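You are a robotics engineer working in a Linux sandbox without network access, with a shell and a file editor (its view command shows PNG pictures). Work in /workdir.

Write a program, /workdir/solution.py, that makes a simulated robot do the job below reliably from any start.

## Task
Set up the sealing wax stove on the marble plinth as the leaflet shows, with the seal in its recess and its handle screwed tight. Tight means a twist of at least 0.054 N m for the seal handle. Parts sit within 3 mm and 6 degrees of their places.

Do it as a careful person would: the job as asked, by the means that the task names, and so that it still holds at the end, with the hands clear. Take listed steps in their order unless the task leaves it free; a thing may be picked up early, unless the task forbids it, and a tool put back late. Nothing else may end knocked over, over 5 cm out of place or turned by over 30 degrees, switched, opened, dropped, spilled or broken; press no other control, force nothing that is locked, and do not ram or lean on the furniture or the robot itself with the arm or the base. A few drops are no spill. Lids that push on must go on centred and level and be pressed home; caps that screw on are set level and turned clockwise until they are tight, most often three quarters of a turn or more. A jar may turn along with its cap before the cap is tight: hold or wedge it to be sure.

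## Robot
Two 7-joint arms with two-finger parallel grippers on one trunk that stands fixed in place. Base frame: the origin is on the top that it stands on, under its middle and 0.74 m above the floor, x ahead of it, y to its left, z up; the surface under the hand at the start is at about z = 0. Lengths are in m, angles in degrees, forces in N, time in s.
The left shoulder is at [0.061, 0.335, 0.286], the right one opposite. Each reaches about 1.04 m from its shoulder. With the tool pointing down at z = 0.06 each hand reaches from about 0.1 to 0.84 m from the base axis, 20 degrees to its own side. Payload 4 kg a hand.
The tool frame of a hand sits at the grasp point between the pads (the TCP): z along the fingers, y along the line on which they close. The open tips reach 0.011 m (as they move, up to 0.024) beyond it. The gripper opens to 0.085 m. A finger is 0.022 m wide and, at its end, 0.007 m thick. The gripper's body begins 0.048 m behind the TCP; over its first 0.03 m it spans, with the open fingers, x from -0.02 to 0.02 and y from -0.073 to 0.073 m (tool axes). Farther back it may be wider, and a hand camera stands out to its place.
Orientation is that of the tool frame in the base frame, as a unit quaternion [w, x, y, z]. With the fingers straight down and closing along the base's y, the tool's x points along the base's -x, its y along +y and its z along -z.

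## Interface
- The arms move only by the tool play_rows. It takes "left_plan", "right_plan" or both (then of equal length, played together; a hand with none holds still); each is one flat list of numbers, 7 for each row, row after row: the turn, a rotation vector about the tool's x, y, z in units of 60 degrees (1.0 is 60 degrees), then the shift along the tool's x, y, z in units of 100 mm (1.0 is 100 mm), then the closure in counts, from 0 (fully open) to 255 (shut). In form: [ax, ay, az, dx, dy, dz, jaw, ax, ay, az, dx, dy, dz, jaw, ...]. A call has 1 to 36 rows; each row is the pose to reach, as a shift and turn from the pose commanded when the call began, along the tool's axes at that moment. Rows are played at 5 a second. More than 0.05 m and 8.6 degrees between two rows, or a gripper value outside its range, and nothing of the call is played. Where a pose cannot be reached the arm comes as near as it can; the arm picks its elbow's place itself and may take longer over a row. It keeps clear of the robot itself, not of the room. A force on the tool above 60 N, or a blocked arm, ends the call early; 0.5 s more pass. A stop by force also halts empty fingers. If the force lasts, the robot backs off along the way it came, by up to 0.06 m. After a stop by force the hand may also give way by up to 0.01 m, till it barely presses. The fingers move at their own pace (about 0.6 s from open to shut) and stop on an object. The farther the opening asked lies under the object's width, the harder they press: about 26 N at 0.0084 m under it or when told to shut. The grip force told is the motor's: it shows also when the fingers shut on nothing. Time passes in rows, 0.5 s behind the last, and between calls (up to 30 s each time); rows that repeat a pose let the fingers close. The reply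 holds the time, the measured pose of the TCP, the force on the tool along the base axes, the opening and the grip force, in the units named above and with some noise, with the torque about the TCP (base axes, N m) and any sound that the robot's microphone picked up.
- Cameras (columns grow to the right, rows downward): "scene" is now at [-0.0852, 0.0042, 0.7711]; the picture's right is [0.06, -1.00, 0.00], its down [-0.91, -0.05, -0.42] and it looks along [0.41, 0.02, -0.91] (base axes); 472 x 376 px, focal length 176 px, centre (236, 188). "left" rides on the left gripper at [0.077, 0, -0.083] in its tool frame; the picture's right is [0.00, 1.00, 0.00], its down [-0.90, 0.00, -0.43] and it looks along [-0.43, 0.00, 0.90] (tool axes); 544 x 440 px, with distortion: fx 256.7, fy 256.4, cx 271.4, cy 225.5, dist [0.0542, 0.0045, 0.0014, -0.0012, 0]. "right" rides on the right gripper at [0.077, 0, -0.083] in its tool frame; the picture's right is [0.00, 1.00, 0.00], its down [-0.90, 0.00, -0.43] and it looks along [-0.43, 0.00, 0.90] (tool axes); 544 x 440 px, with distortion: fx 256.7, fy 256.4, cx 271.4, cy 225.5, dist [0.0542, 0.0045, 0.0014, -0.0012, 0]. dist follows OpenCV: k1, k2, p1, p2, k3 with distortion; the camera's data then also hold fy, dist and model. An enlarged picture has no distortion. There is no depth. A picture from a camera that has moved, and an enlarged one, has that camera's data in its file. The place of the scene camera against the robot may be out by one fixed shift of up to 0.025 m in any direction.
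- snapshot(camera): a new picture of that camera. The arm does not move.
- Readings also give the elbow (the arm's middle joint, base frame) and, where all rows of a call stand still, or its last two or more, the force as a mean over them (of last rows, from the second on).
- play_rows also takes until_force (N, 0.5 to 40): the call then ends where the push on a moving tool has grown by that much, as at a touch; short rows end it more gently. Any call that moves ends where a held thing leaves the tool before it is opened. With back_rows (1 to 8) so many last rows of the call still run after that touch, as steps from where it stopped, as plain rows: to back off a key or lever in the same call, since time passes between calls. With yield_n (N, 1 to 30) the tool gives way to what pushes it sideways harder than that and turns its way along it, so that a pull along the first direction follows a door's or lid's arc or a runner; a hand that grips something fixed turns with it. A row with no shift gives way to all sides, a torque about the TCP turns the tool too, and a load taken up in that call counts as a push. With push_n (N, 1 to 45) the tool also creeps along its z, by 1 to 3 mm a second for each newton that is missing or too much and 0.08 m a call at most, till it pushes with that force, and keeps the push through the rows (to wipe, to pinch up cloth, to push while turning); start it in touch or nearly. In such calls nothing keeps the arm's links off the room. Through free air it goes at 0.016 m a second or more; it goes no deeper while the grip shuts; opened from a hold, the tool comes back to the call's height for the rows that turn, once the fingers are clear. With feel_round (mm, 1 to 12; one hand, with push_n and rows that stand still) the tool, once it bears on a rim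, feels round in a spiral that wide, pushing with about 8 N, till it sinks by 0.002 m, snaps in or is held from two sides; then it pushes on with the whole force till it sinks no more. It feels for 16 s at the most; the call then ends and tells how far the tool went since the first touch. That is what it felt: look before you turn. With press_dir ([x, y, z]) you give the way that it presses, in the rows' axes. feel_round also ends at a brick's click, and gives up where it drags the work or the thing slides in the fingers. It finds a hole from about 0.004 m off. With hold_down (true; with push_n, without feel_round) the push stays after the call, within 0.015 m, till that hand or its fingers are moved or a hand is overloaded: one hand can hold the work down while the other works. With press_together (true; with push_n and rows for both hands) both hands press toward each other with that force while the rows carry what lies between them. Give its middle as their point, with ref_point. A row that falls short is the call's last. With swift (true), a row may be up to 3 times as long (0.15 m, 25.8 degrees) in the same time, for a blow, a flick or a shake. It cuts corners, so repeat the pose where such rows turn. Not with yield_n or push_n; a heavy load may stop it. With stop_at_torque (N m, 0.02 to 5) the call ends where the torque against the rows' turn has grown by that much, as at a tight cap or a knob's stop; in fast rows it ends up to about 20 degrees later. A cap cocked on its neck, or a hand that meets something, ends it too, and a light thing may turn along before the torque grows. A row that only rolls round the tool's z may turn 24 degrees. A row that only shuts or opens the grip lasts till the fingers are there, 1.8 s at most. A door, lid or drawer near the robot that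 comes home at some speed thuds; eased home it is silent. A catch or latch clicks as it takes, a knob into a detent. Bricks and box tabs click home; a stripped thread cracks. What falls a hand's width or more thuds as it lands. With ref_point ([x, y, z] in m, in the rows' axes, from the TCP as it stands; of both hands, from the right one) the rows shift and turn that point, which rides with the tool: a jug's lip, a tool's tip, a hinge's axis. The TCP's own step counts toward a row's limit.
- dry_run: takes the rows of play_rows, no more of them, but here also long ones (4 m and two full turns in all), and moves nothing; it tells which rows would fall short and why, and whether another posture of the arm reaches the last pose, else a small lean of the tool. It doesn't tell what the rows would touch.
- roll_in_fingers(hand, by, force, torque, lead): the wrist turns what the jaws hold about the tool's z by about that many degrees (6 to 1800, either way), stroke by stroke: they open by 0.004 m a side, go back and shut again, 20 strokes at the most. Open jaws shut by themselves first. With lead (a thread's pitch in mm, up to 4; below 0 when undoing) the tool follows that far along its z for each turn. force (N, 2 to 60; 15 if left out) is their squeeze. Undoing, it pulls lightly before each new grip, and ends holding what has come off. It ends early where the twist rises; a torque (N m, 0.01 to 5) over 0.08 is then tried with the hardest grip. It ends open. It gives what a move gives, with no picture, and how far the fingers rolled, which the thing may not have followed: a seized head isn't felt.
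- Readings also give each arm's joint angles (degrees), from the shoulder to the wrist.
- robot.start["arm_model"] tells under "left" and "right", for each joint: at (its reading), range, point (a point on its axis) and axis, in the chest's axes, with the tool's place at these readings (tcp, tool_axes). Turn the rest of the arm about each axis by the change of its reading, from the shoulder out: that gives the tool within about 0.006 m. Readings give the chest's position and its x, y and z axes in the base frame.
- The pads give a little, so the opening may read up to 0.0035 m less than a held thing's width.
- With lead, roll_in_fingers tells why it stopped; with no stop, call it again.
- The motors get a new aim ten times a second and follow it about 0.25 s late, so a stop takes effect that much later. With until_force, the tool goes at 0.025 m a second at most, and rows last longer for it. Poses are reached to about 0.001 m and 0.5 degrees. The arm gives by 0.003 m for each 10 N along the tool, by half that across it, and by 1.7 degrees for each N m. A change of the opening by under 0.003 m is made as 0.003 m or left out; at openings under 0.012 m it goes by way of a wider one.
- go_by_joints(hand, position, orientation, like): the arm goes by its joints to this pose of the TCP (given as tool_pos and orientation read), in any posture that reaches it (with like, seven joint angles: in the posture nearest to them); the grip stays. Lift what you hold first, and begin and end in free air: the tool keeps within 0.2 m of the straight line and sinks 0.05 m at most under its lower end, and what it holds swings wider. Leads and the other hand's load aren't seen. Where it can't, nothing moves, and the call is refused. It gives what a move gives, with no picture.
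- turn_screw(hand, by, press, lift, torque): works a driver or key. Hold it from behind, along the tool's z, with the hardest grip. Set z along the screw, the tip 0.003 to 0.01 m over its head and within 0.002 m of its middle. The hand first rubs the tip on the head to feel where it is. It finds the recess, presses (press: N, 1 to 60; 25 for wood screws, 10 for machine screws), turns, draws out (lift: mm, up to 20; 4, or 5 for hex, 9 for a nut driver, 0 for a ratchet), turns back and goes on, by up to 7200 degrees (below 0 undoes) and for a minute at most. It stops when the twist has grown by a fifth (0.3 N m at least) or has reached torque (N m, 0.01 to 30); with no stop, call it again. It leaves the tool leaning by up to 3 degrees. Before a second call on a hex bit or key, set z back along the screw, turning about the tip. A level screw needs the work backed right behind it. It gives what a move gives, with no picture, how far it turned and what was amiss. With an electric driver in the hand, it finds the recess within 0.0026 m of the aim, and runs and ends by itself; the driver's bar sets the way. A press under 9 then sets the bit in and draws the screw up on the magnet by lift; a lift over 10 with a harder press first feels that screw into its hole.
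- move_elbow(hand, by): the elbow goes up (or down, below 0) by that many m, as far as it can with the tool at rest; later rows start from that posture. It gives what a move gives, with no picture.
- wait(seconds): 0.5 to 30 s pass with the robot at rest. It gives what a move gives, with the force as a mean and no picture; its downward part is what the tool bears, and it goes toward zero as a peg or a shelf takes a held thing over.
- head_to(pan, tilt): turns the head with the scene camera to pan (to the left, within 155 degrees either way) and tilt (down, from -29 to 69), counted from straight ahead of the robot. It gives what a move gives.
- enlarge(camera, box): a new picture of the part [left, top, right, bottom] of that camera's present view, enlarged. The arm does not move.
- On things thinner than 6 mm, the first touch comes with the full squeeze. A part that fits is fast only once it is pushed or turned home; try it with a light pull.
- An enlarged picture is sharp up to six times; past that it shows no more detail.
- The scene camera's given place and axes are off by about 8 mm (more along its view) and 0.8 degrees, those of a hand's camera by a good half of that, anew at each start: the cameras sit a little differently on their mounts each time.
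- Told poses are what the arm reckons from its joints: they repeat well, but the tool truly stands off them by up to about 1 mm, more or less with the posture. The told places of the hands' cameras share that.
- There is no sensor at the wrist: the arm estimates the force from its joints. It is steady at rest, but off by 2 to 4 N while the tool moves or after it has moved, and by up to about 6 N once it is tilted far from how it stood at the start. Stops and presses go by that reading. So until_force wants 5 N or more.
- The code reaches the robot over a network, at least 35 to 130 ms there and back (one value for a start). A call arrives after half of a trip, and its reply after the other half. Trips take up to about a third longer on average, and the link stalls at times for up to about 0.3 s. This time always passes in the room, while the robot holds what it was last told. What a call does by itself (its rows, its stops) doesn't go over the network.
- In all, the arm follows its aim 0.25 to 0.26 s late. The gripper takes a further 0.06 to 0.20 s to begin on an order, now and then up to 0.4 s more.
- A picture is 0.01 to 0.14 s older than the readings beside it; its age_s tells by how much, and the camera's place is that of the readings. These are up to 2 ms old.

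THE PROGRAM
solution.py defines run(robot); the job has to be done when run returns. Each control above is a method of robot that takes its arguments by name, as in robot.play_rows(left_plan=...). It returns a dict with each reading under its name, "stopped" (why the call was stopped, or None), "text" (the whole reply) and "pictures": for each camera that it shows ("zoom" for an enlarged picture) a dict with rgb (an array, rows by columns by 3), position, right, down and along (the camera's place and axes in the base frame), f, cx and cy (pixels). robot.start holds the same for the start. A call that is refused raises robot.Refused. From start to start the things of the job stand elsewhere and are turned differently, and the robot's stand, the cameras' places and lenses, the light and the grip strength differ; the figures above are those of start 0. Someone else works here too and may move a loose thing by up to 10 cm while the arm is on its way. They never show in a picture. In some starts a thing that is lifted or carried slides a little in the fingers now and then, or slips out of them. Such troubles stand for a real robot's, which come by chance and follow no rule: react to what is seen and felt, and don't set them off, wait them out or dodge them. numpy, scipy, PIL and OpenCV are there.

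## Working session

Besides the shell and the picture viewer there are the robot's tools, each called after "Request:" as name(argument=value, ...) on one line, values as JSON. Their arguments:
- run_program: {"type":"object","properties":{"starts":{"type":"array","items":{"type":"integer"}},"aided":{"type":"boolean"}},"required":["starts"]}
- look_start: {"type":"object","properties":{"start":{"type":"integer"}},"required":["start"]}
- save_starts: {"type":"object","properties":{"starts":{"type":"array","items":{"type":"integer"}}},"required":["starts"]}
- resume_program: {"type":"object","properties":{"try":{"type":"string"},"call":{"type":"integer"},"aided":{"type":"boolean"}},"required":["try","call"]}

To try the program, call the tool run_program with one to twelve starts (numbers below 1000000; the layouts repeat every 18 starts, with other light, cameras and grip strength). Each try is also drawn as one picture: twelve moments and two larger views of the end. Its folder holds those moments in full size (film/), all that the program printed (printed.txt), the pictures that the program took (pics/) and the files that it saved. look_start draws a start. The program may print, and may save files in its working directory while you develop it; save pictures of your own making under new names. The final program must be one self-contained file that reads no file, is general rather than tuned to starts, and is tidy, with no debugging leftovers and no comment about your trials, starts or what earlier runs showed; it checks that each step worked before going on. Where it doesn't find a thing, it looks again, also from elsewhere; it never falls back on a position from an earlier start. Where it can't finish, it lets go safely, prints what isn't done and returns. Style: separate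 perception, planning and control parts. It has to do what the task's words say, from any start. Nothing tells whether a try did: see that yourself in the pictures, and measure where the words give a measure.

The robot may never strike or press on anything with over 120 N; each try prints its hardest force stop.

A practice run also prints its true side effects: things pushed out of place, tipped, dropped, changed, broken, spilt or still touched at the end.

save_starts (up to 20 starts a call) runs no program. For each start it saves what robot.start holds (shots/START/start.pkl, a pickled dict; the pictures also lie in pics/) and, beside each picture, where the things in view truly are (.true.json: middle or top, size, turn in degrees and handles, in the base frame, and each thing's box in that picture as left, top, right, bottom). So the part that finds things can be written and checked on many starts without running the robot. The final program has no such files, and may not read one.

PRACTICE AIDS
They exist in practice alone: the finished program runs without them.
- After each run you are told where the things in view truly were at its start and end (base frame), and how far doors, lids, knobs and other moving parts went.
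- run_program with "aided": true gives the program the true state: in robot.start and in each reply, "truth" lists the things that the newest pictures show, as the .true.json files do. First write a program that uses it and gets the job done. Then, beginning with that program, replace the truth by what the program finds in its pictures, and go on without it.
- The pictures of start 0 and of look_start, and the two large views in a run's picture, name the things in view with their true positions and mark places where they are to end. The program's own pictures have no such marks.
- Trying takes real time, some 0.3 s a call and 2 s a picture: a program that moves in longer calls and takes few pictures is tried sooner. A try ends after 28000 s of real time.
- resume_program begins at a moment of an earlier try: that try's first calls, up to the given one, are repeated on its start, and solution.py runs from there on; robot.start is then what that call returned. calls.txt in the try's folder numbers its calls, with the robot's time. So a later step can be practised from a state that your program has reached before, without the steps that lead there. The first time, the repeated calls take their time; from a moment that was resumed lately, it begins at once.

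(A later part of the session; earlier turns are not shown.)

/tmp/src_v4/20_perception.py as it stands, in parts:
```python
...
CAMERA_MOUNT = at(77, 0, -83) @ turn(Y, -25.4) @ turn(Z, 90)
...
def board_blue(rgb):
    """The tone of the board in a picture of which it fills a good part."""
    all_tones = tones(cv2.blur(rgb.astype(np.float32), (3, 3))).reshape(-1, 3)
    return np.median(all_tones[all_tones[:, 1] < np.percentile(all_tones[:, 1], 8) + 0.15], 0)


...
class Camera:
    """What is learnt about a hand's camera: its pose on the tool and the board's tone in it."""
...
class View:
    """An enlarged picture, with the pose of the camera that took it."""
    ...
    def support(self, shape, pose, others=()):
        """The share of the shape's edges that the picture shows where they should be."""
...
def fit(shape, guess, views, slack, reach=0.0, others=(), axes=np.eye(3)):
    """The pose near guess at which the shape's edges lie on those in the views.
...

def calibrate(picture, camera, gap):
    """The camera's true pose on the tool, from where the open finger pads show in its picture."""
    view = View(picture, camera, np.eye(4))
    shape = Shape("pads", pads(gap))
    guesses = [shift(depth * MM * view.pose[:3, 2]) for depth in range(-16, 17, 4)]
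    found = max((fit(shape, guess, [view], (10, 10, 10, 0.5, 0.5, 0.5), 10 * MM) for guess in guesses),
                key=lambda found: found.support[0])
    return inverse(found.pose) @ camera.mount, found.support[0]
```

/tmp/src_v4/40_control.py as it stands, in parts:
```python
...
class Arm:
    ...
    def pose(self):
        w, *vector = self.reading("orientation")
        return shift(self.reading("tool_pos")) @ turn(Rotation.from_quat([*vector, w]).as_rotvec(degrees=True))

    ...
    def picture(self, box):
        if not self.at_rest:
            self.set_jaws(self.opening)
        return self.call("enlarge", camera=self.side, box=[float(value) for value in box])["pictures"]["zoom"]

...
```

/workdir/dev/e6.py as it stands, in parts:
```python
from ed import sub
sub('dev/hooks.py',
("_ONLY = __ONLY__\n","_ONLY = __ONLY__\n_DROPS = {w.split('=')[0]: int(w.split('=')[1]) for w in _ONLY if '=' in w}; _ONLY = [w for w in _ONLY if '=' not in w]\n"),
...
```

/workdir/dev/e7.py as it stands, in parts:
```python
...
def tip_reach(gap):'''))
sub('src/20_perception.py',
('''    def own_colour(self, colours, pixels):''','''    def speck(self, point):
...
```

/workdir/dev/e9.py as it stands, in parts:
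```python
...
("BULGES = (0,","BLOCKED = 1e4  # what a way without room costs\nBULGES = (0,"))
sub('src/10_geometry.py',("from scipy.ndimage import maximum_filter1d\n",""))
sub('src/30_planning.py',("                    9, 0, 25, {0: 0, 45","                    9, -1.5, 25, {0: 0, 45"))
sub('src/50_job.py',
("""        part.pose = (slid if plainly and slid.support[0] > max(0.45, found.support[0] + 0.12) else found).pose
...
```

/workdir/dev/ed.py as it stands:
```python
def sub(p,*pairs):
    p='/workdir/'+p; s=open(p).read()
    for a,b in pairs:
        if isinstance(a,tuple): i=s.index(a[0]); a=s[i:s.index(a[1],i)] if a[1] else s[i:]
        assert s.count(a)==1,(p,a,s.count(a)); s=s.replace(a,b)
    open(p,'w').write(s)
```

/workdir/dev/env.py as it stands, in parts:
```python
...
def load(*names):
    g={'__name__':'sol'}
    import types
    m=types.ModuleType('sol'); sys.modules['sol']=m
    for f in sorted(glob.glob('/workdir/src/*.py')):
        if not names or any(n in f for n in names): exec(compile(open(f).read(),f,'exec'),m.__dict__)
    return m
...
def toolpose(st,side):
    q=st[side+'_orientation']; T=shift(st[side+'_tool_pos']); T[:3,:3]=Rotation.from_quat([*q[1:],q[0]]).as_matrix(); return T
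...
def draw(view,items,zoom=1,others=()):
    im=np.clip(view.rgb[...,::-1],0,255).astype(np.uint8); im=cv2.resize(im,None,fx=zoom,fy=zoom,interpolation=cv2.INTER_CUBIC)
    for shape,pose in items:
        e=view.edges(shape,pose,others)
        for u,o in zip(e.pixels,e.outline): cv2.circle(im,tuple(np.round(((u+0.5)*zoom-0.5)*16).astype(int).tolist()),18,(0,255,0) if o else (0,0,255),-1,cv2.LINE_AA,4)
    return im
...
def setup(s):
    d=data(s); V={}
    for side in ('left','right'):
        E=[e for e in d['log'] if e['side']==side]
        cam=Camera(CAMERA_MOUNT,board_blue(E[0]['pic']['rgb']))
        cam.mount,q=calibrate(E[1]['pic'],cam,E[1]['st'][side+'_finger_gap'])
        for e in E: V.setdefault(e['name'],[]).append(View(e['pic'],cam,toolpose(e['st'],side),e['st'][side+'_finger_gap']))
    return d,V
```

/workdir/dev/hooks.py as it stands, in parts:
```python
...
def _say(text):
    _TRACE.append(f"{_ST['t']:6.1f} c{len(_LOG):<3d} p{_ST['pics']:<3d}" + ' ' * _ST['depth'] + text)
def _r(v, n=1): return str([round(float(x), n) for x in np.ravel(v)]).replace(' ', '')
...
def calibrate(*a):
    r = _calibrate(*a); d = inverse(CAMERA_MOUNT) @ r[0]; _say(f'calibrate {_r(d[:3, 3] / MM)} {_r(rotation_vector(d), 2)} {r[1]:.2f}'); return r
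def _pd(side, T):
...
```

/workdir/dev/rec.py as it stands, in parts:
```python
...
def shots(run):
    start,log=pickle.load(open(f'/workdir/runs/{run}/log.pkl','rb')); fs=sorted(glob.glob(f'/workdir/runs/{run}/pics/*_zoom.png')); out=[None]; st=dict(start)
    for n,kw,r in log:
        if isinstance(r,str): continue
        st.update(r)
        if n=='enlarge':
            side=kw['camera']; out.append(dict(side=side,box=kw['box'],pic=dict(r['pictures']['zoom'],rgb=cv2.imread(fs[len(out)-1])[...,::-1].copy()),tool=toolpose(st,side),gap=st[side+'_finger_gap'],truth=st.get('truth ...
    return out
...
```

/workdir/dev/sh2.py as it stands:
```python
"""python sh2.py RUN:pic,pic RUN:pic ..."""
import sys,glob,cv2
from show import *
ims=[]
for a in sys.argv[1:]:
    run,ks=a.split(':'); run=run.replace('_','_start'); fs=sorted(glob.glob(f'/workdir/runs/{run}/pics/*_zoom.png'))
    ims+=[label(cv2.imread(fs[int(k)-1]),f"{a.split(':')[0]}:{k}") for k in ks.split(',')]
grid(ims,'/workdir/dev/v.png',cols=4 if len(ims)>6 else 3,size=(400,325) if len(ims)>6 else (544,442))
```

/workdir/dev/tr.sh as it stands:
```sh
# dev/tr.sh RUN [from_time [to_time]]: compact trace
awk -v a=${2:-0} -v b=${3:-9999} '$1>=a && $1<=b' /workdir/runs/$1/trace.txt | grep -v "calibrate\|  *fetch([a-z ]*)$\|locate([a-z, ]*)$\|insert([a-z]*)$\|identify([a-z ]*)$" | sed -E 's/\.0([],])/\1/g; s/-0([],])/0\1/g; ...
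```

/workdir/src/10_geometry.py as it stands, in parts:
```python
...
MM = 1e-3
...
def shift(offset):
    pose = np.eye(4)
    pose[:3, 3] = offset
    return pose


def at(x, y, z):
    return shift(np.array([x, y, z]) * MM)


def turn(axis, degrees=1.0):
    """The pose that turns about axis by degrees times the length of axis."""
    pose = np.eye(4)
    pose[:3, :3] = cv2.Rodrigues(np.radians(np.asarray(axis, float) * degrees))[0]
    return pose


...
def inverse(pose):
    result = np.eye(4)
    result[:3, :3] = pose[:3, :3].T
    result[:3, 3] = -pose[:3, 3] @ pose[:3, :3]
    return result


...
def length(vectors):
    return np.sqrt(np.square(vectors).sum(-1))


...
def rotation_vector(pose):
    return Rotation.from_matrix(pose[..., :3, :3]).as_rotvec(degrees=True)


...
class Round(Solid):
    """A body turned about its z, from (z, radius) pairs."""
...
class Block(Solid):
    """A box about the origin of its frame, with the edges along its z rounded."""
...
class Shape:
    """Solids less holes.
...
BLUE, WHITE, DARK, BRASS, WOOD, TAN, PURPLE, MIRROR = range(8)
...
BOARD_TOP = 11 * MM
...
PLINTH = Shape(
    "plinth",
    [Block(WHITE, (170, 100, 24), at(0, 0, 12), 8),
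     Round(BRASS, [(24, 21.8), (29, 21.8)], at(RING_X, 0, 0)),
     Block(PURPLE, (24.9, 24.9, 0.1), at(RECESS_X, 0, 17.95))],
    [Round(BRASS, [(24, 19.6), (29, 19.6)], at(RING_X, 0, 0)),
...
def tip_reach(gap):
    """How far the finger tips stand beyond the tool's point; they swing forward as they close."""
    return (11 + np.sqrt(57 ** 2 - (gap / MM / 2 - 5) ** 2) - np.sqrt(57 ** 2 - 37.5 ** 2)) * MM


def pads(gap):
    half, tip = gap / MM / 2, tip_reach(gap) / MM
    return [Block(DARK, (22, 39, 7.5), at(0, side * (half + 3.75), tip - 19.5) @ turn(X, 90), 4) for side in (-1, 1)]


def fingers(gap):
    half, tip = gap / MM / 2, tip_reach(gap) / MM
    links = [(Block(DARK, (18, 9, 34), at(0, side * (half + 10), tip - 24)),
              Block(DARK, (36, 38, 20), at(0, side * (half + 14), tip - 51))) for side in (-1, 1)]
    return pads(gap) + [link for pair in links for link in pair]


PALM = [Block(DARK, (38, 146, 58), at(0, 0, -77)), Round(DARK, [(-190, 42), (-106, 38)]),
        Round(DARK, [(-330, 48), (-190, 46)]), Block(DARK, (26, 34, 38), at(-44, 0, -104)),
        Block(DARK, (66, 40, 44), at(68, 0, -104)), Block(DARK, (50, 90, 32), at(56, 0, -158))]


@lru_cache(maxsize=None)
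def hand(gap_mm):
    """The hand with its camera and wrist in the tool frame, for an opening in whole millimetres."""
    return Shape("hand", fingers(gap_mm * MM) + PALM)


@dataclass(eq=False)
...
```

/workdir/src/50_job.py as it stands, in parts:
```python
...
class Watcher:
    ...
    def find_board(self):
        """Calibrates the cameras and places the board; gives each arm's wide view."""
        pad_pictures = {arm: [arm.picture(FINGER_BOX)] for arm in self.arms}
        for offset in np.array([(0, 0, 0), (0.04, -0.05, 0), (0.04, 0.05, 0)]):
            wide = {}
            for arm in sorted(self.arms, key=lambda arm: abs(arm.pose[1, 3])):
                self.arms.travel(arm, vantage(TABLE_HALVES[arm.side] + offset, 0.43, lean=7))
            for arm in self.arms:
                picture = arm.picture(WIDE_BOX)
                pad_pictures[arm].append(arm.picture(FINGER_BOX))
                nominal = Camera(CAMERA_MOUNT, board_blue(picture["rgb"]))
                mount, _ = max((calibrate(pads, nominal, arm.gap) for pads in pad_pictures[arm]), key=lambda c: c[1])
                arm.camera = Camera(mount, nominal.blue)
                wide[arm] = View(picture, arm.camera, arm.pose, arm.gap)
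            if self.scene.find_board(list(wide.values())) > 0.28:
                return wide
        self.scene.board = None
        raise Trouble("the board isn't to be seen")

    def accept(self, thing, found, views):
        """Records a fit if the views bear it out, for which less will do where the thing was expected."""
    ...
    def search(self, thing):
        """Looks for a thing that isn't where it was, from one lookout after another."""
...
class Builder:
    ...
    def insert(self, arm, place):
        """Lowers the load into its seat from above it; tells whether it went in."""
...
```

```bash
cd /workdir/dev && cat rec.py show.py | head -60; cat > x2.py <<'E'
from env import *
from rec import shots
ims=[]
for run,ks in (('021_start111',(2,6)),('021_start119',(1,4)),('020_start112',(2,6))):
    P=shots(run)
    for k in ks:
        p=P[k]; w=P[3] if p['side']=='left' else P[5]
        cam=Camera(CAMERA_MOUNT,board_blue(w['pic']['rgb']))
        m,s=calibrate(p['pic'],cam,p['gap'])
        v=View(p['pic'],Camera(m,cam.blue),np.eye(4))
        print(run,k,p['side'],(inverse(CAMERA_MOUNT)@m)[:3,3]/MM,s,p['gap'],p['pic']['rgb'].shape)
        v.rgb=255*(v.rgb/255)**0.6
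        ims.append(draw(v,[(Shape('p',pads(p['gap'])),np.eye(4))]))
cv2.imwrite('v.png',np.vstack([np.hstack(ims[i:i+2]) for i in (0,2,4)]))
E
python x2.py
```

```text
"""views recorded in a try of the hooked program, with truth"""
from env import *
NAMES={PLINTH:'marble plinth',PLATE:'stove plate',TEA_LIGHT:'tea light',SPOON:'melting spoon',HANDLE:'seal handle',HEAD:'square seal head',PILLAR:'brass pillar'}
def shots(run):
    start,log=pickle.load(open(f'/workdir/runs/{run}/log.pkl','rb')); fs=sorted(glob.glob(f'/workdir/runs/{run}/pics/*_zoom.png')); out=[None]; st=dict(start)
    for n,kw,r in log:
        if isinstance(r,str): continue
        st.update(r)
        if n=='enlarge':
            side=kw['camera']; out.append(dict(side=side,box=kw['box'],pic=dict(r['pictures']['zoom'],rgb=cv2.imread(fs[len(out)-1])[...,::-1].copy()),tool=toolpose(st,side),gap=st[side+'_finger_gap'],truth=st.get('truth',[]),t=st['time_s']))
    return out
def views(run):
    P=shots(run); cams={}
    for side in ('left','right'):
        E=[p for p in P[1:7] if p['side']==side]; cam=Camera(CAMERA_MOUNT,board_blue(E[1]['pic']['rgb']))
        cam.mount,_=max((calibrate(E[k]['pic'],cam,E[k]['gap']) for k in (0,2)),key=lambda c:c[1]); cams[side]=cam
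    class L:
        def __getitem__(s,k): p=P[k]; return View(p['pic'],cams[p['side']],p['tool'],p['gap'])
    return P,L()
def wide(run):
    if run.startswith('012'):
        d,V=setup(int(run.split('start')[1])); return V['wide'],{n:t for n,t in d['truth'].items()}
    P,V=views(run); return [V[3],V[5]],{t['name']:t for p in P[1:20] for t in p['truth']}
import sys,pickle,cv2,numpy as np
def grid(ims,fn='dev/v.png',cols=3,size=(544,442)):
    ims=[cv2.resize(i,size,interpolation=cv2.INTER_AREA) for i in ims]
    while len(ims)%cols: ims.append(ims[0]*0)
    cv2.imwrite(fn,np.vstack([np.hstack(ims[i:i+cols]) for i in range(0,len(ims),cols)]))
def label(im,t):
    im=np.ascontiguousarray(im); cv2.putText(im,t,(4,22),0,0.8,(0,0,255),2); return im
021_start111 2 right [ 0.8   0.37 -7.82] 0.5122564443240949 0.0853 (442, 544, 3)
021_start111 6 right [ -2.51  -1.59 -16.23] 0.5179092698072452 0.0853 (442, 544, 3)
021_start119 1 left [-4.77  2.56 -0.76] 0.6077158507513613 0.0852 (442, 544, 3)
021_start119 4 left [-9.58  6.42 13.34] 0.5632421477604735 0.0852 (442, 544, 3)
020_start112 2 right [ 3.71  1.26 -2.75] 0.5573089535184143 0.0852 (442, 544, 3)
020_start112 6 right [ 8.64  5.31 11.02] 0.5442217664812771 0.0852 (442, 544, 3)
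```

View /workdir/dev/v.png

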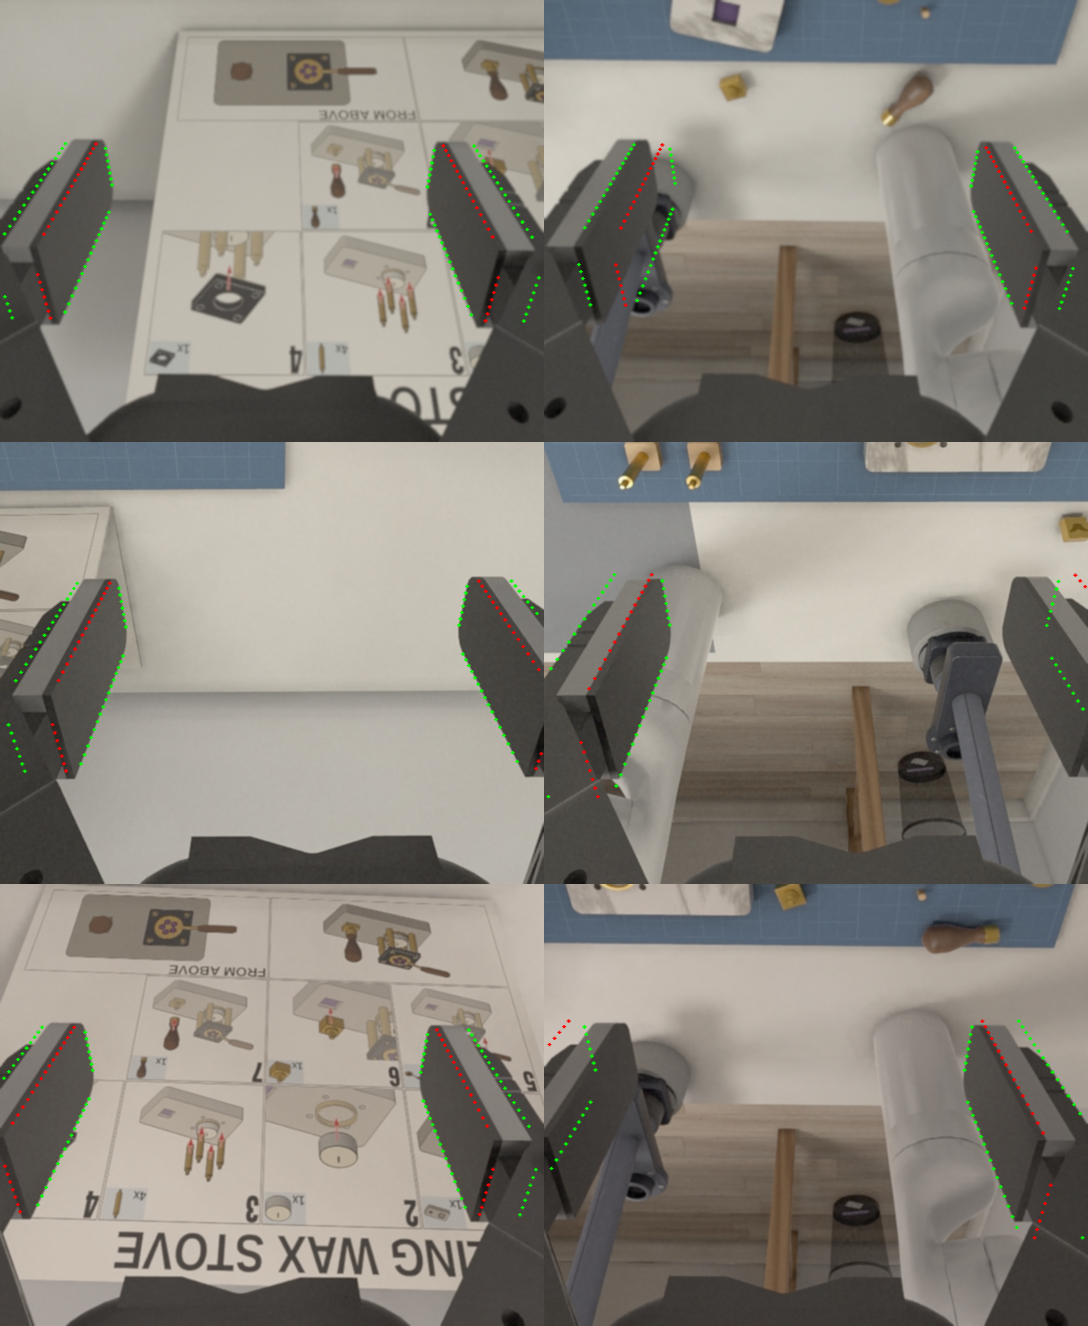

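```bash
cd /workdir/dev && cat > x3.py <<'E'
from env import *
from rec import shots
import os
D=[]
for run in sorted(os.listdir('../runs')):
    if run[:3] in ('017','018','019','020','021'):
        start,log=pickle.load(open(f'/workdir/runs/{run}/log.pkl','rb')); fs=sorted(glob.glob(f'/workdir/runs/{run}/pics/*_zoom.png')); st=dict(start); P=[]
        for n,kw,r in log:
            if isinstance(r,str): continue
            st.update(r)
            if n=='enlarge':
                side=kw['camera']; P.append(dict(side=side,box=kw['box'],pic=dict(r['pictures']['zoom'],rgb=cv2.imread(fs[len(P)])[...,::-1].copy()),tool=toolpose(st,side),gap=st[side+'_finger_gap']))
                if len(P)==6: break
        for side in ('left','right'):
            E=[p for p in P if p['side']==side]
            D.append(dict(run=run,side=side,pads=[E[0]['pic'],E[2]['pic']],gap=E[0]['gap'],blue=board_blue(E[1]['pic']['rgb']),wide=E[1]))
for d in D:
    d['old']=[calibrate(p,Camera(CAMERA_MOUNT,d['blue']),d['gap']) for p in d['pads']]
pickle.dump(D,open('/tmp/pads.pkl','wb')); print(len(D))
d=[d for d in D if d['run']=='021_start110' and d['side']=='left'][0]
v=View(d['pads'][0],Camera(d['old'][0][0],d['blue']),np.eye(4)); v.rgb=255*(v.rgb/255)**0.5
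im=draw(v,[(Shape('p',pads(d['gap'])),np.eye(4))],4)
cv2.imwrite('v.png',np.hstack([im[350:1500,:600],im[350:1500,-700:]]))
E
python x3.py
```

```text
64
```

View /workdir/dev/v.png

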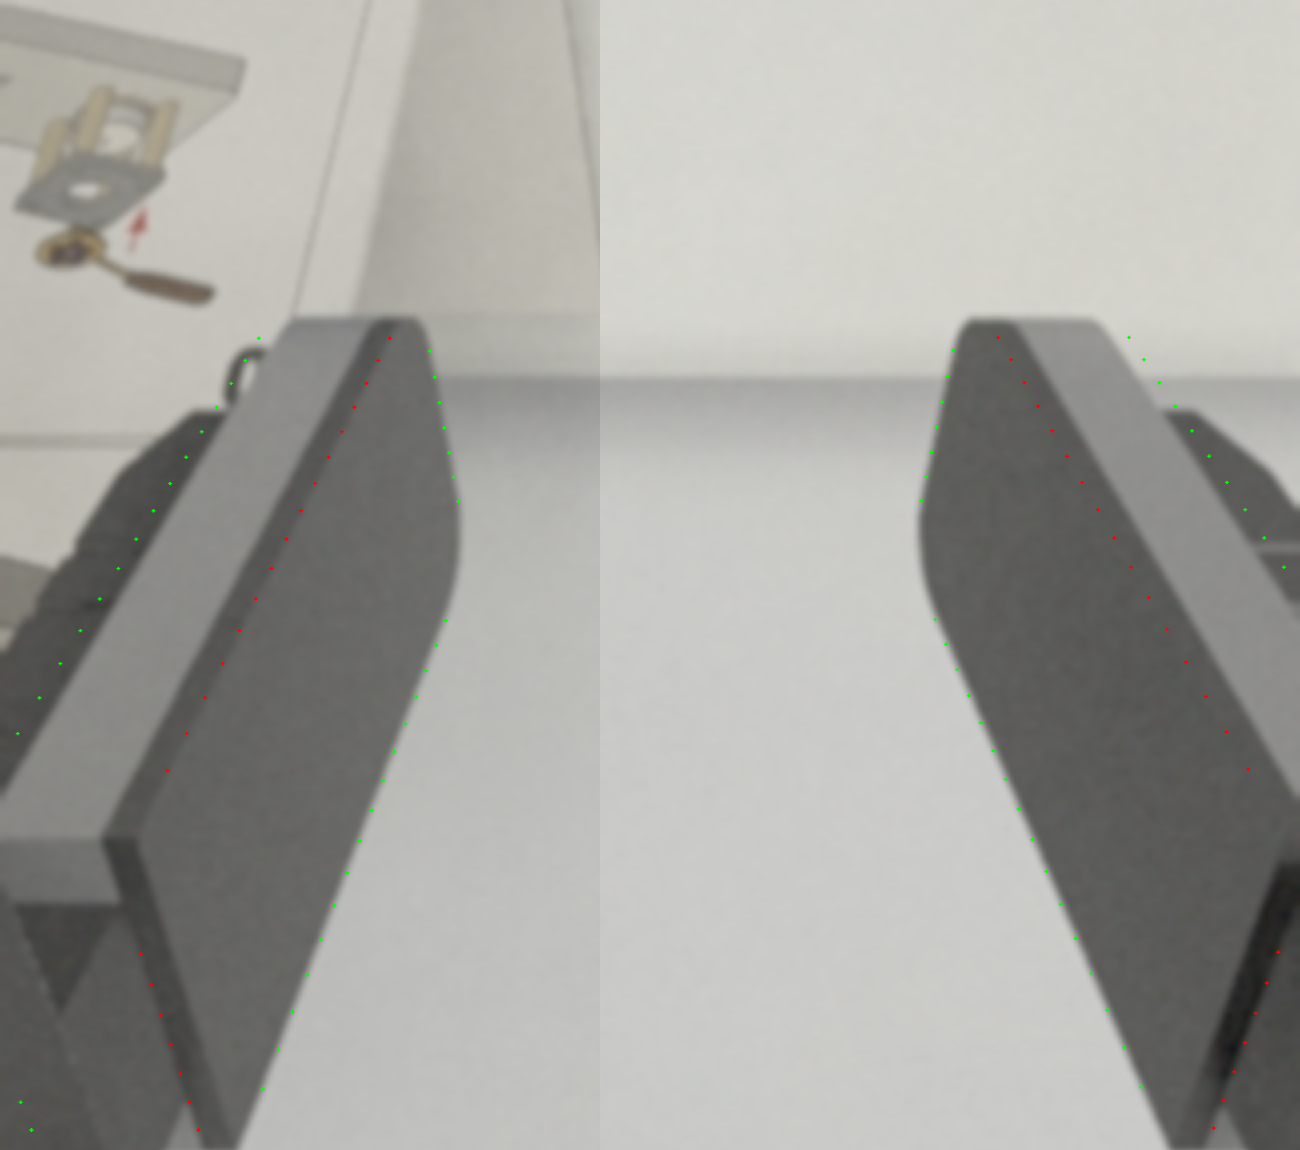

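```bash
cd /workdir/dev && cat > x4.py <<'E'
from env import *
D=pickle.load(open('/tmp/pads.pkl','rb'))
def pad_shapes(gap,layers):
    half, tip = gap / MM / 2, tip_reach(gap) / MM
    return [[Block(DARK,(22,39,b-a),at(0,side*(half+(a+b)/2),tip-19.5)@turn(X,90),4) for a,b in layers] for side in (-1,1)]
def cal(pics,cam,gap,layers):
    views=[View(p,cam,np.eye(4)) for p in pics]; sides=pad_shapes(gap,layers); shape=Shape('p',sides[0]+sides[1]); each=[Shape('p',s) for s in sides]
    out=[]
    for k,v in enumerate(views):
        for depth in range(-16,17,4):
            f=fit(shape,shift(depth*MM*v.pose[:3,2]),[v],(10,10,10,.5,.5,.5),10*MM)
            sc=np.array([[w.support(s,f.pose) or 0 for s in each] for w in views])
            out.append((k,(inverse(CAMERA_MOUNT)@inverse(f.pose)@cam.mount),sc))
    return out
layers={'old':[(0,7.5)],'one':[(0,6.2)],'two':[(0,1.1),(1.1,6.2)],'thin':[(0,1.1)]}[sys.argv[1]]
R=[]
for d in D:
    out=cal(d['pads'],Camera(CAMERA_MOUNT,d['blue']),d['gap'],layers); ref=(inverse(CAMERA_MOUNT)@d['old'][0][0])
    score=lambda o:o[2].min(1).mean()
    best=max(out,key=score); wrong=[o for o in out if length((o[1]-best[1])[:3,3])>2.5*MM]
    b=[max([o for o in out if o[0]==k],key=score) for k in (0,1)]
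    R.append([*(best[1]-ref)[:3,3]/MM,score(best),max(map(score,wrong),default=0),*(b[0][1]-b[1][1])[:3,3]/MM])
R=np.array(R); print(sys.argv[1],'vs old mean',np.median(R[:,:3],0),'max dev',abs(R[:,:3]-np.median(R[:,:3],0)).max(0),'score min/med',R[:,3].min(),np.median(R[:,3]),'margin min',np.sort(R[:,3]-R[:,4])[:4],'pic diff med',np.median(abs(R[:,5:]),0),'n>2',(length(R[:,5:])>2).sum())
E
cat par.sh; (python x4.py old; python x4.py one) & (python x4.py two; python x4.py thin); wait
```

```text
# dev/par.sh script args...: splits the args over two processes
export OMP_NUM_THREADS=1 OPENBLAS_NUM_THREADS=1
s=$1; shift; a=(); b=(); i=0; for x in "$@"; do if ((i++ % 2)); then b+=($x); else a+=($x); fi; done
(python /workdir/dev/$s ${a[@]} > /tmp/a.txt 2>&1 & python /workdir/dev/$s ${b[@]} > /tmp/b.txt 2>&1; wait); cat /tmp/a.txt /tmp/b.txt
old vs old mean [ 0.   -0.   -0.01] max dev [0.73 0.51 1.36] score min/med 0.3742155426552688 0.513663376578807 margin min [0.   0.01 0.03 0.03] pic diff med [0.2  0.16 0.29] n>2 15
two vs old mean [-0.01  0.95 -1.03] max dev [0.77 1.34 1.39] score min/med 0.5224772388322979 0.6303349462892259 margin min [0.04 0.04 0.06 0.06] pic diff med [0.08 0.08 0.1 ] n>2 1
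one vs old mean [-0.1  -0.03  0.17] max dev [ 0.76  2.49 13.08] score min/med 0.34184668766637033 0.6045858075997261 margin min [0.   0.01 0.01 0.08] pic diff med [0.17 0.08 0.09] n>2 4
thin vs old mean [-0.08  0.79 -1.  ] max dev [0.81 1.09 1.29] score min/med 0.5609592307597173 0.6089753300977887 margin min [0.04 0.06 0.06 0.07] pic diff med [0.15 0.13 0.11] n>2 0
```

```bash
cd /workdir/dev && cat > x5.py <<'E'
from env import *
from rec import shots
import re
D=pickle.load(open('/tmp/pads.pkl','rb'))
def pad_shapes(gap,layers):
    half, tip = gap / MM / 2, tip_reach(gap) / MM
    return [[Block(DARK,(22,39,b-a),at(0,side*(half+(a+b)/2),tip-19.5)@turn(X,90),4) for a,b in layers] for side in (-1,1)]
def cal(pics,cam,gap,layers):
    views=[View(p,cam,np.eye(4)) for p in pics]; sides=pad_shapes(gap,layers); shape=Shape('p',sides[0]+sides[1]); each=[Shape('p',s) for s in sides]
    out=[fit(shape,shift(depth*MM*v.pose[:3,2]),[v],(10,10,10,.5,.5,.5),10*MM) for v in views for depth in range(-16,17,4)]
    return inverse(max(out,key=lambda f:sum(min(w.support(s,f.pose) or 0 for s in each) for w in views)).pose)@cam.mount
RES={}
for run in sys.argv[1:]:
    P=shots(run); tr=open(f'../runs/{run}/trace.txt').read().splitlines()
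    first=[l for l in tr if 'accept(plinth) ok' in l]
    v0=int(re.search(r' p(\d+)',first[0]).group(1)); mid=np.array(eval(re.search(r'\] (\[.*?\])',first[0]).group(1)))*MM
    pics=[int(re.search(r' p(\d+)',l).group(1)) for l in first[1:] if float(re.search(r's\[([\d.]+)',l).group(1))>0.5]
    for name,layers in (('old',None),('two',[(0,1.1),(1.1,6.2)])):
        cams={d['side']:Camera(cal(d['pads'],Camera(CAMERA_MOUNT,d['blue']),d['gap'],layers) if layers else d['old'][0][0],d['blue']) for d in D if d['run']==run}
        V=lambda k:View(P[k]['pic'],cams[P[k]['side']],P[k]['tool'],P[k]['gap'])
        if name=='old':
            v=V(v0); pose=max((fit(PLINTH,shift([*mid[:2],BOARD_TOP])@turn(Z,y),[v],(20,20,.5,.2,.2,15),20*MM) for y in range(0,360,20)),key=lambda f:f.support[0]).pose
        rows=[]
        for k in pics:
            v=V(k); f=fit(PLINTH,pose,[v],(3,3,3,.3,.3,2),3*MM)
            if f.support[0]>.5: rows.append((P[k]['side'],P[k]['tool'],f.pose,f.support[0]))
        RES[run,name]=rows
    pickle.dump({k:v for k,v in RES.items() if k[0]==run},open(f'/tmp/x5_{run}.pkl','wb'))
E
time bash par.sh x5.py $(cd ../runs; ls -d 02[01]*); cat > x6.py <<'E'
from env import *
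RES={}
for f in glob.glob('/tmp/x5_*.pkl'): RES.update(pickle.load(open(f,'rb')))
for name in ('old','two'):
    B=[];sp=[]
    for (run,n),rows in sorted(RES.items()):
        if n!=name: continue
        # plinth_seen = plinth + R_tool @ bias(side); z of plinth known
        A=[];y=[]
        for side,tool,pose,s in rows:
            a=np.zeros((3,8)); a[0,0]=a[1,1]=1; k=2+3*(side=='right'); a[:,k:k+3]=tool[:3,:3]; A.append(a); y.append((pose[:3,3]-rows[0][2][:3,3]*[1,1,0]-BOARD_TOP*Z)/MM)
        A=np.vstack(A); y=np.concatenate(y); C=np.linalg.inv(A.T@A+np.diag([1e-6]*2+[.01]*6)); x=C@A.T@y
        for k in (2,5):
            if C[k,k]<.6 and C[k+2,k+2]<.6: B.append(x[k:k+3])
        p=np.array([r[2][:3,3] for r in rows])/MM; sp.append(p.std(0))
    B=np.array(B); print(name,len(B),'bias in tool frame: median',np.median(B,0),'std',B.std(0),'spread',np.median(sp,0))
E
python x6.py
```

```text
old 18 bias in tool frame: median [-0.17  0.14  0.25] std [0.41 0.29 0.48] spread [0.27 0.3  0.18]
two 18 bias in tool frame: median [-0.52 -0.02 -0.45] std [0.42 0.34 0.67] spread [0.31 0.43 0.21]
real	1m41.248s
user	3m14.301s
sys	0m1.170s
```

```bash
cd /workdir/dev && cat > x5.py <<'E'
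from env import *
from rec import shots
import re,os
D=pickle.load(open('/tmp/pads.pkl','rb'))
def pad_shapes(gap,layers,L=39,tipr=0,W=22):
    half, tip = gap / MM / 2, tip_reach(gap) / MM
    return [[Block(DARK,(W,L,b-a),at(0,side*(half+(a+b)/2),tip-L/2)@turn(X,90),4) for a,b in layers]+([Round(DARK,[(-2.8,4),(2.8,4)],at(W/2-4,side*(half+3.1),tip-4)@turn(X,90))] if tipr else []) for side in (-1,1)]
def cal(pics,cam,gap,kw,polish=None,rot=.5):
    views=[View(p,cam,np.eye(4)) for p in pics]; sides=pad_shapes(gap,**kw); shape=Shape('p',sides[0]+sides[1]); each=[Shape('p',s) for s in sides]
    out=[(fit(shape,shift(depth*MM*v.pose[:3,2]),[v],(10,10,10,rot,rot,rot),10*MM),v) for v in views for depth in range(-16,17,4)]
    f,v=max(out,key=lambda o:sum(min(w.support(s,o[0].pose) or 0 for s in each) for w in views))
    if polish: f=fit(Shape('p',sum(pad_shapes(gap,polish),[])),shift(f.pose[:3,3]+(f.pose[:3,:3]-np.eye(3))@shape.middle),[v],(10,10,10,rot,rot,rot))
    return inverse(f.pose)@cam.mount
TWO=[(0,1.1),(1.1,6.2)]
VAR={'thin+old':dict(kw=dict(layers=[(0,1.1)]),polish=[(0,7.5)]),'thin+one':dict(kw=dict(layers=[(0,1.1)]),polish=[(0,6.2)]),'two tip':dict(kw=dict(layers=TWO,tipr=1,L=37.5)),'two tip r.25':dict(kw=dict(layers=TWO,tipr=1,L=37.5),rot=.25)}
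for run in sys.argv[1:]:
    RES=pickle.load(open(f'/tmp/x5_{run}.pkl','rb')); P=shots(run); tr=open(f'../runs/{run}/trace.txt').read().splitlines()
    first=[l for l in tr if 'accept(plinth) ok' in l]; pose=RES[run,'old'][0][2]
    pics=[int(re.search(r' p(\d+)',l).group(1)) for l in first[1:] if float(re.search(r's\[([\d.]+)',l).group(1))>0.5]
    for name,var in VAR.items():
        cams={d['side']:Camera(cal(d['pads'],Camera(CAMERA_MOUNT,d['blue']),d['gap'],**var),d['blue']) for d in D if d['run']==run}
        V=lambda k:View(P[k]['pic'],cams[P[k]['side']],P[k]['tool'],P[k]['gap']); rows=[]
        for k in pics:
            v=V(k); f=fit(PLINTH,pose,[v],(3,3,3,.3,.3,2),3*MM)
            if f.support[0]>.5: rows.append((P[k]['side'],P[k]['tool'],f.pose,f.support[0]))
        RES[run,name]=rows
    pickle.dump(RES,open(f'/tmp/x5_{run}.pkl','wb'))
E
sed -i "s/for name in ('old','two'):/for name in dict.fromkeys(n for _,n in RES):/; s/'spread',np.median(sp,0)/'spread',np.mean(sp,0),np.max(sp,0)/" x6.py; time bash par.sh x5.py $(cd ../runs; ls -d 02[01]*); python x6.py
```

```text
old 18 bias in tool frame: median [-0.17  0.14  0.25] std [0.41 0.29 0.48] spread [0.35 0.32 0.24] [1.49 0.88 0.53]
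two 18 bias in tool frame: median [-0.52 -0.02 -0.45] std [0.42 0.34 0.67] spread [0.42 0.46 0.28] [1.58 1.   0.64]
thin+old 18 bias in tool frame: median [-0.18  0.16  0.21] std [0.59 0.44 0.8 ] spread [0.42 0.45 0.41] [1.61 1.1  1.1 ]
thin+one 18 bias in tool frame: median [-0.52  0.14 -0.18] std [0.4  0.39 0.98] spread [0.46 0.44 0.32] [1.7 0.9 0.7]
two tip 18 bias in tool frame: median [-0.43  0.11  0.44] std [0.41 0.28 0.47] spread [0.41 0.38 0.23] [1.61 0.84 0.52]
two tip r.25 18 bias in tool frame: median [-0.46  0.1   0.4 ] std [0.48 0.42 0.46] spread [0.49 0.45 0.25] [1.96 1.07 0.61]
real	3m25.343s
user	6m37.602s
sys	0m1.691s
```

```bash
cd /workdir/dev && cat > x4.py <<'E'
from env import *
D=pickle.load(open('/tmp/pads.pkl','rb'))
def pad_shapes(gap,layers,L=37.5,tipr=1,W=22):
    half, tip = gap / MM / 2, tip_reach(gap) / MM
    return [[Block(DARK,(W,L,b-a),at(0,side*(half+(a+b)/2),tip-L/2)@turn(X,90),4) for a,b in layers]+([Round(DARK,[(-2.8,4),(2.8,4)],at(W/2-4,side*(half+3.1),tip-4)@turn(X,90))] if tipr else []) for side in (-1,1)]
def cal(pics,cam,gap,kw):
    views=[View(p,cam,np.eye(4)) for p in pics]; sides=pad_shapes(gap,**kw); shape=Shape('p',sides[0]+sides[1]); each=[Shape('p',s) for s in sides]
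    out=[]
    for k,v in enumerate(views):
        for depth in range(-20,21,4):
            f=fit(shape,shift(depth*MM*v.pose[:3,2]),[v],(10,10,10,.5,.5,.5),(10+4*(sys.argv[1]=='b'))*MM)
            sc=np.array([[w.support(s,f.pose) or 0 for s in each] for w in views])
            out.append((k,(inverse(CAMERA_MOUNT)@inverse(f.pose)@cam.mount),sc))
    return out
kw=dict(layers=[(0,1.1),(1.1,6.2)])
R=[]
for d in D:
    out=cal(d['pads'],Camera(CAMERA_MOUNT,d['blue']),d['gap'],kw); ref=(inverse(CAMERA_MOUNT)@d['old'][0][0])
    score=lambda o:o[2].min(1).mean()
    best=max(out,key=score); wrong=[o for o in out if length((o[1]-best[1])[:3,3])>4*MM]
    b=[max([o for o in out if o[0]==k],key=score) for k in (0,1)]
    R.append([*(best[1]-ref)[:3,3]/MM,score(best),max(map(score,wrong),default=0),*(b[0][1]-b[1][1])[:3,3]/MM,*rotation_vector(best[1]),*best[1][:3,3]/MM])
R=np.array(R); print(sys.argv[1],'vs old mean',np.median(R[:,:3],0),'max dev',abs(R[:,:3]-np.median(R[:,:3],0)).max(0),'score min/med',R[:,3].min(),np.median(R[:,3]),'margin min',np.sort(R[:,3]-R[:,4])[:4],'pic diff med',np.median(abs(R[:,5:8]),0),'n>2',(length(R[:,5:8])>2).sum(),'\n rot,shift mean',R[:,8:].mean(0),'std',R[:,8:].std(0))
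E
bash par.sh x4.py a b
```

```text
a vs old mean [-0.02  0.4   0.19] max dev [0.59 0.65 0.52] score min/med 0.5402595193481385 0.6387411720619001 margin min [0.08 0.09 0.09 0.1 ] pic diff med [0.11 0.05 0.08] n>2 0 
 rot,shift mean [ 0.04  0.07 -0.05 -0.13  0.67  0.18] std [0.1  0.22 0.19 2.93 3.03 5.53]
b vs old mean [-0.02  0.4   0.19] max dev [0.59 0.65 0.52] score min/med 0.5402595193481385 0.6385564310095114 margin min [0.08 0.09 0.09 0.1 ] pic diff med [0.11 0.06 0.09] n>2 0 
 rot,shift mean [ 0.04  0.07 -0.05 -0.13  0.67  0.18] std [0.1  0.22 0.19 2.93 3.03 5.52]
```

```bash
cd /workdir && python - <<'E'
import sys; sys.path.insert(0,'dev')
from ed import sub
sub('src/10_geometry.py',(("def pads(gap):","def fingers"),'''def pad(gap, side):
    """The end of a finger as its camera sees it: a dark skin on a lighter back, rounded at the tip."""
    face = shift([0, side * gap / 2, tip_reach(gap)]) @ turn(X, -90 * side)
    layers = [Block(DARK, (22, 37.5, back - front), at(0, 18.75 * side, (front + back) / 2), 4)
              for front, back in ((0, 1.1), (1.1, 6.2))]
    return face, layers


'''))
E
cp /tmp/src_v4/10_geometry.py /tmp/g_old.py; python - <<'E'
import re
s=open('/workdir/src/10_geometry.py').read()
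i=s.index('def pad(gap, side):'); j=s.index('PALM = [')
s=s[:i]+'''def fingers(gap):
    half, tip = gap / MM / 2, tip_reach(gap) / MM
    return [solid for side in (-1, 1) for solid in (
        Block(DARK, (22, 39, 7.5), at(0, side * (half + 3.75), tip - 19.5) @ turn(X, 90), 4),
        Block(DARK, (18, 9, 34), at(0, side * (half + 10), tip - 24)),
        Block(DARK, (36, 38, 20), at(0, side * (half + 14), tip - 51)))]


def pad(gap, side):
    """The end of a finger in detail: a dark skin on a lighter back, and the rounded corner next to the camera."""
    half, tip = gap / MM / 2, tip_reach(gap) / MM
    layers = [Block(DARK, (22, 37.5, thickness), at(0, side * (half + middle), tip - 18.75) @ turn(X, 90), 4)
              for middle, thickness in ((0.55, 1.1), (3.65, 5.1))]
    corner = Round(DARK, [(-2.8, 4), (2.8, 4)], at(7.3, side * (half + 3.1), tip - 4) @ turn(X, 90))
    return Shape("pad", layers + [corner])


'''+s[j:]
open('/workdir/src/10_geometry.py','w').write(s)
import sys; sys.path.insert(0,'/workdir/dev')
from ed import sub
sub('src/20_perception.py',(("def calibrate(",None),'''def calibrate(pictures, blue, gap):
    """A hand's camera with its true pose on the tool, from where both open finger pads show in its pictures."""
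    views = [View(picture, Camera(CAMERA_MOUNT, blue), np.eye(4)) for picture in pictures]
    pads = [pad(gap, side) for side in (-1, 1)]
    both = Shape("pads", pads[0].solids + pads[1].solids)
    poses = [fit(both, shift(depth * MM * view.pose[:3, 2]), [view], (10, 10, 10, 0.5, 0.5, 0.5), 10 * MM).pose
             for view, depth in product(views, range(-20, 21, 4))]
    best = max(poses, key=lambda pose: sum(min(view.support(each, pose) or 0 for each in pads) for view in views))
    return Camera(inverse(best) @ CAMERA_MOUNT, blue)
'''))
sub('src/50_job.py',("""                nominal = Camera(CAMERA_MOUNT, board_blue(picture["rgb"]))
                mount, _ = max((calibrate(pads, nominal, arm.gap) for pads in pad_pictures[arm]), key=lambda c: c[1])
                arm.camera = Camera(mount, nominal.blue)
""","""                arm.camera = calibrate(pad_pictures[arm], board_blue(picture["rgb"]), arm.gap)
"""))
sub('dev/hooks.py',("d = inverse(CAMERA_MOUNT) @ r[0]; _say(f'calibrate {_r(d[:3, 3] / MM)} {_r(rotation_vector(d), 2)} {r[1]:.2f}')","d = inverse(CAMERA_MOUNT) @ r.mount; _say(f'calibrate {_r(d[:3, 3] / MM)} {_r(rotation_vector(d), 2)}')"))
sub('dev/rec.py',("""cam=Camera(CAMERA_MOUNT,board_blue(E[1]['pic']['rgb']))
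        cam.mount,_=max((calibrate(E[k]['pic'],cam,E[k]['gap']) for k in (0,2)),key=lambda c:c[1]); cams[side]=cam""","""cams[side]=calibrate([E[0]['pic'],E[2]['pic']],board_blue(E[1]['pic']['rgb']),E[0]['gap'])"""))
sub('dev/env.py',("""        cam=Camera(CAMERA_MOUNT,board_blue(E[0]['pic']['rgb']))
        cam.mount,q=calibrate(E[1]['pic'],cam,E[1]['st'][side+'_finger_gap'])
""","""        cam=calibrate([E[1]['pic']],board_blue(E[0]['pic']['rgb']),E[1]['st'][side+'_finger_gap'])
"""))
E
grep -n "pads(" src/*.py; cd dev; cat > x5.py <<'E'
from env import *
from rec import shots
import re,os
D=pickle.load(open('/tmp/pads.pkl','rb'))
for run in sys.argv[1:]:
    RES=pickle.load(open(f'/tmp/x5_{run}.pkl','rb')); P=shots(run); tr=open(f'../runs/{run}/trace.txt').read().splitlines()
    first=[l for l in tr if 'accept(plinth) ok' in l]; pose=RES[run,'old'][0][2]
    pics=[int(re.search(r' p(\d+)',l).group(1)) for l in first[1:] if float(re.search(r's\[([\d.]+)',l).group(1))>0.5]
    cams={d['side']:calibrate(d['pads'],d['blue'],d['gap']) for d in D if d['run']==run}
    V=lambda k:View(P[k]['pic'],cams[P[k]['side']],P[k]['tool'],P[k]['gap']); rows=[]
    for k in pics:
        v=V(k); f=fit(PLINTH,pose,[v],(3,3,3,.3,.3,2),3*MM)
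        if f.support[0]>.5: rows.append((P[k]['side'],P[k]['tool'],f.pose,f.support[0]))
    RES[run,'new']=rows
    pickle.dump(RES,open(f'/tmp/x5_{run}.pkl','wb'))
E
bash par.sh x5.py $(cd ../runs; ls -d 02[01]*); python x6.py
```

```text
old 18 bias in tool frame: median [-0.17  0.14  0.25] std [0.41 0.29 0.48] spread [0.35 0.32 0.24] [1.49 0.88 0.53]
two 18 bias in tool frame: median [-0.52 -0.02 -0.45] std [0.42 0.34 0.67] spread [0.42 0.46 0.28] [1.58 1.   0.64]
thin+old 18 bias in tool frame: median [-0.18  0.16  0.21] std [0.59 0.44 0.8 ] spread [0.42 0.45 0.41] [1.61 1.1  1.1 ]
thin+one 18 bias in tool frame: median [-0.52  0.14 -0.18] std [0.4  0.39 0.98] spread [0.46 0.44 0.32] [1.7 0.9 0.7]
two tip 18 bias in tool frame: median [-0.43  0.11  0.44] std [0.41 0.28 0.47] spread [0.41 0.38 0.23] [1.61 0.84 0.52]
two tip r.25 18 bias in tool frame: median [-0.46  0.1   0.4 ] std [0.48 0.42 0.46] spread [0.49 0.45 0.25] [1.96 1.07 0.61]
new 18 bias in tool frame: median [-0.52  0.1   0.34] std [0.4  0.28 0.52] spread [0.42 0.41 0.25] [1.61 0.83 0.49]
```

```bash
cd /workdir && W=170 bash dev/tr.sh 021_start115 100 335
```

```text
 104.3 c41 p18 creep() ok left[-0.6,-1,-0.3]
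 105.5 c43 p19 sight_load(right) s[0.54,0.52] d[-0.2,-0.6,0] r[0,-0.3,0] L[-0.2,-0.7,-0.7] r[1.1,-0.4,0] gap12.0
 109.6 c45 p19 STOP go_by_joints stopped (right hand): the held thing left the tool; the commanded pose is now the measured one
 109.6 c45 p19 POSTURE off [6,6,-2,-12,2,5,-11]
 111.2 c46 p19 travel(right) TROUBLE it has slipped out of the fingers
 111.2 c46 p19 search(pillar)
 117.2 c47 p19 travel(right) ok [347,-1,303] lean12 j[56,13,1,93,10,67,-59]
 118.9 c50 p21 accept(pillar) ok s[0.59] [313,12.8,16.8]
 129.4 c52 p21 travel(right) ok [301,71,98] lean30 j[69,52,-1,73,17,82,26]
 130.4 c54 p22 accept(pillar) ok s[0.59,0.57] d[-1.5,1.7,-0.4] r[0.2,0,0]
 137.7 c55 p22 creep() ok left[-0.5,0,-0.2]
 139.1 c57 p23 sight_load(right) s[0.55,0.54] d[-0.5,-0.4,0] r[0.1,0,-0.1] L[-0.4,-0.7,-0.1] r[0.4,0.1,-0.5] gap11.6
 152.9 c63 p23 travel(right) ok [316,-100,104] lean60 j[-33,68,-57,112,-1,48,115] cpu4.0
 153.8 c65 p24 sight_load(right) s[0.64,0.65] d[0,0,0] r[0,0,0] L[-0.1,0,0.2] r[0.1,0.2,0] gap11.6
 153.8 c65 p24 accept(plinth) NO s[0] d[0,0,0.4] r[0,0.2,0]
 153.8 c67 p26 accept(plinth) NO s[0.13] [303,331,25.5]
 153.8 c67 p26 insert(right) TROUBLE the plinth is no longer where it was
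 153.8 c67 p26 search(plinth)
 167.5 c73 p26 travel(right) ok [300,-580,220] lean0 j[-47,11,-1,112,0,57,76]
 174.2 c75 p26 travel(left) ok [338,-143,303] lean12 j[65,30,-1,68,12,77,-68]
 175.2 c78 p28 accept(plinth) ok s[0.68] [296.2,-145.1,25.6]
 184.5 c80 p28 travel(left) ok [300,580,220] lean0 j[-44,11,3,112,-1,57,17]
 195.7 c87 p28 travel(right) ok [312,-102,105] lean60 j[-34,68,-57,112,-2,48,115]
 196.7 c89 p29 sight_load(right) s[0.56,0.6] d[0,-0.1,0] r[0.1,0,0] L[-0.3,0.6,0.2] r[1.9,0.9,0] gap11.6
 196.7 c89 p29 accept(plinth) NO s[0] d[0,0,-0.1] r[0,0,0]
 196.7 c91 p31 accept(plinth) NO s[0.07] [290.9,278.3,25.4]
 196.7 c91 p31 insert(right) TROUBLE the plinth is no longer where it was
 196.7 c91 p31 search(plinth)
 210.7 c97 p31 travel(right) ok [300,-580,220] lean0 j[-48,11,-1,112,0,57,76]
 217.4 c99 p31 travel(left) ok [333,-145,303] lean12 j[66,30,-1,68,12,77,-68]
 218.3 c102 p33 accept(plinth) ok s[0.68] [296.6,-145.1,25.6]
 218.3 c102 p33 set_down(right)
 227.8 c104 p33 travel(left) ok [300,580,220] lean0 j[-45,11,1,111,0,58,17]
 239.3 c109 p33 travel(right) ok [403,-187,50] lean30 j[41,44,-1,105,28,55,28] cpu1.9
 240.2 c111 p34 sight_load(right) s[0.39,0.43] d[0,0,0.1] r[0.1,0,0] L[0.4,-0.3,-1.8] r[5.5,0,0] gap11.6
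 243.3 c112 p34 creep() ok left[0.6,0.6,8.1]
 246.4 c116 p35 accept(pillar) ok s[0.54] d[0,0.7,-0.4] r[-0.3,0.5,179.5]
 250.0 c117 p35 travel(right) ok [404,-152,98] lean30 j[43,41,-1,98,24,65,30]
 251.0 c119 p36 accept(pillar) ok s[0.58,0.56] d[0.3,-0.6,-0.2] r[0.2,0,0.5]
 258.2 c120 p36 creep() ok left[0.1,0,-0.2]
 259.6 c122 p37 sight_load(right) s[0.55,0.54] d[0.1,-0.1,-0.1] r[0.1,0,0.2] L[0.1,-0.3,-0.2] r[0.2,0,0.3] gap11.6
 262.1 c124 p37 search(pillar)
 262.9 c125 p37 STOP go_by_joints stopped (right hand): the held thing left the tool; the commanded pose is now the measured one
 262.9 c125 p37 POSTURE off [20,38,0,2,22,-5,51]
 266.4 c126 p37 travel(right) ok [441,-212,303] lean12 j[23,5,3,103,4,60,-21]
 268.0 c129 p39 accept(pillar) ok s[0.62] [406.2,-208.9,16.7]
 275.3 c130 p39 travel(right) ok [300,-580,220] lean0 j[-45,11,2,112,-1,57,47]
 283.8 c134 p39 travel(left) ok [409,-150,98] lean30 j[41,41,-1,98,-48,30,91]
 284.8 c136 p40 accept(pillar) ok s[0.6] d[-3.1,2.6,-0.1] r[0,0,-1.6]
 289.7 c137 p40 creep() ok left[-0.1,0,-0.1]
 291.1 c139 p41 sight_load(left) s[0.51,0.49] d[0.8,-0.7,-0.2] r[0.1,0,0.3] L[0.2,-0.7,-0.8] r[1.7,-0.2,1.3] gap11.6
 304.0 c143 p41 travel(left) ok [314,-70,105] lean60 j[24,52,0,104,-64,68,-26]
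 305.0 c145 p42 sight_load(left) s[0.81,0.86] d[0.3,-0.3,0] r[0,0,0] L[0,-1,-0.1] r[-1.2,1.5,0] gap11.6
 305.0 c145 p42 accept(plinth) ok s[0.55] d[2.5,0.4,0.3] r[-0.2,0.2,0.3]
 306.6 c146 p42 creep() ok left[0.4,-0.5,0.3]
 307.6 c148 p43 sight_load(left) s[0.82,0.85] d[0,-0.1,0] r[0,0.1,0] L[-0.3,-0.7,-0.1] r[-1.3,1.6,0] gap11.6
 307.6 c148 p43 accept(plinth) ok s[0.52] d[0.2,-0.6,-0.2] r[0.2,-0.1,0.4]
 311.6 c150 p43 creep() NO left[0.4,0.1,11.8]
 329.4 c151 p43 feel_way_in() went[-0.6,0.7,-12.7]
 333.0 c155 p44 accept(plinth) ok s[0.47] d[-0.3,-0.9,0.5] r[-0.1,0,-0.2]
 333.0 c155 p44 is_seated(pillar) ok s[0.8] d[-0.1,0.5,0.3] r[1.1,-0.7,0]
 333.0 c155 p44 install(pillar)
```

```bash
cd /workdir && sed -i 's/at(7.3, side/at(7, side/' src/10_geometry.py && cd dev && python sh2.py 021_115:24,25,42,44
```

```text
(no output)
```

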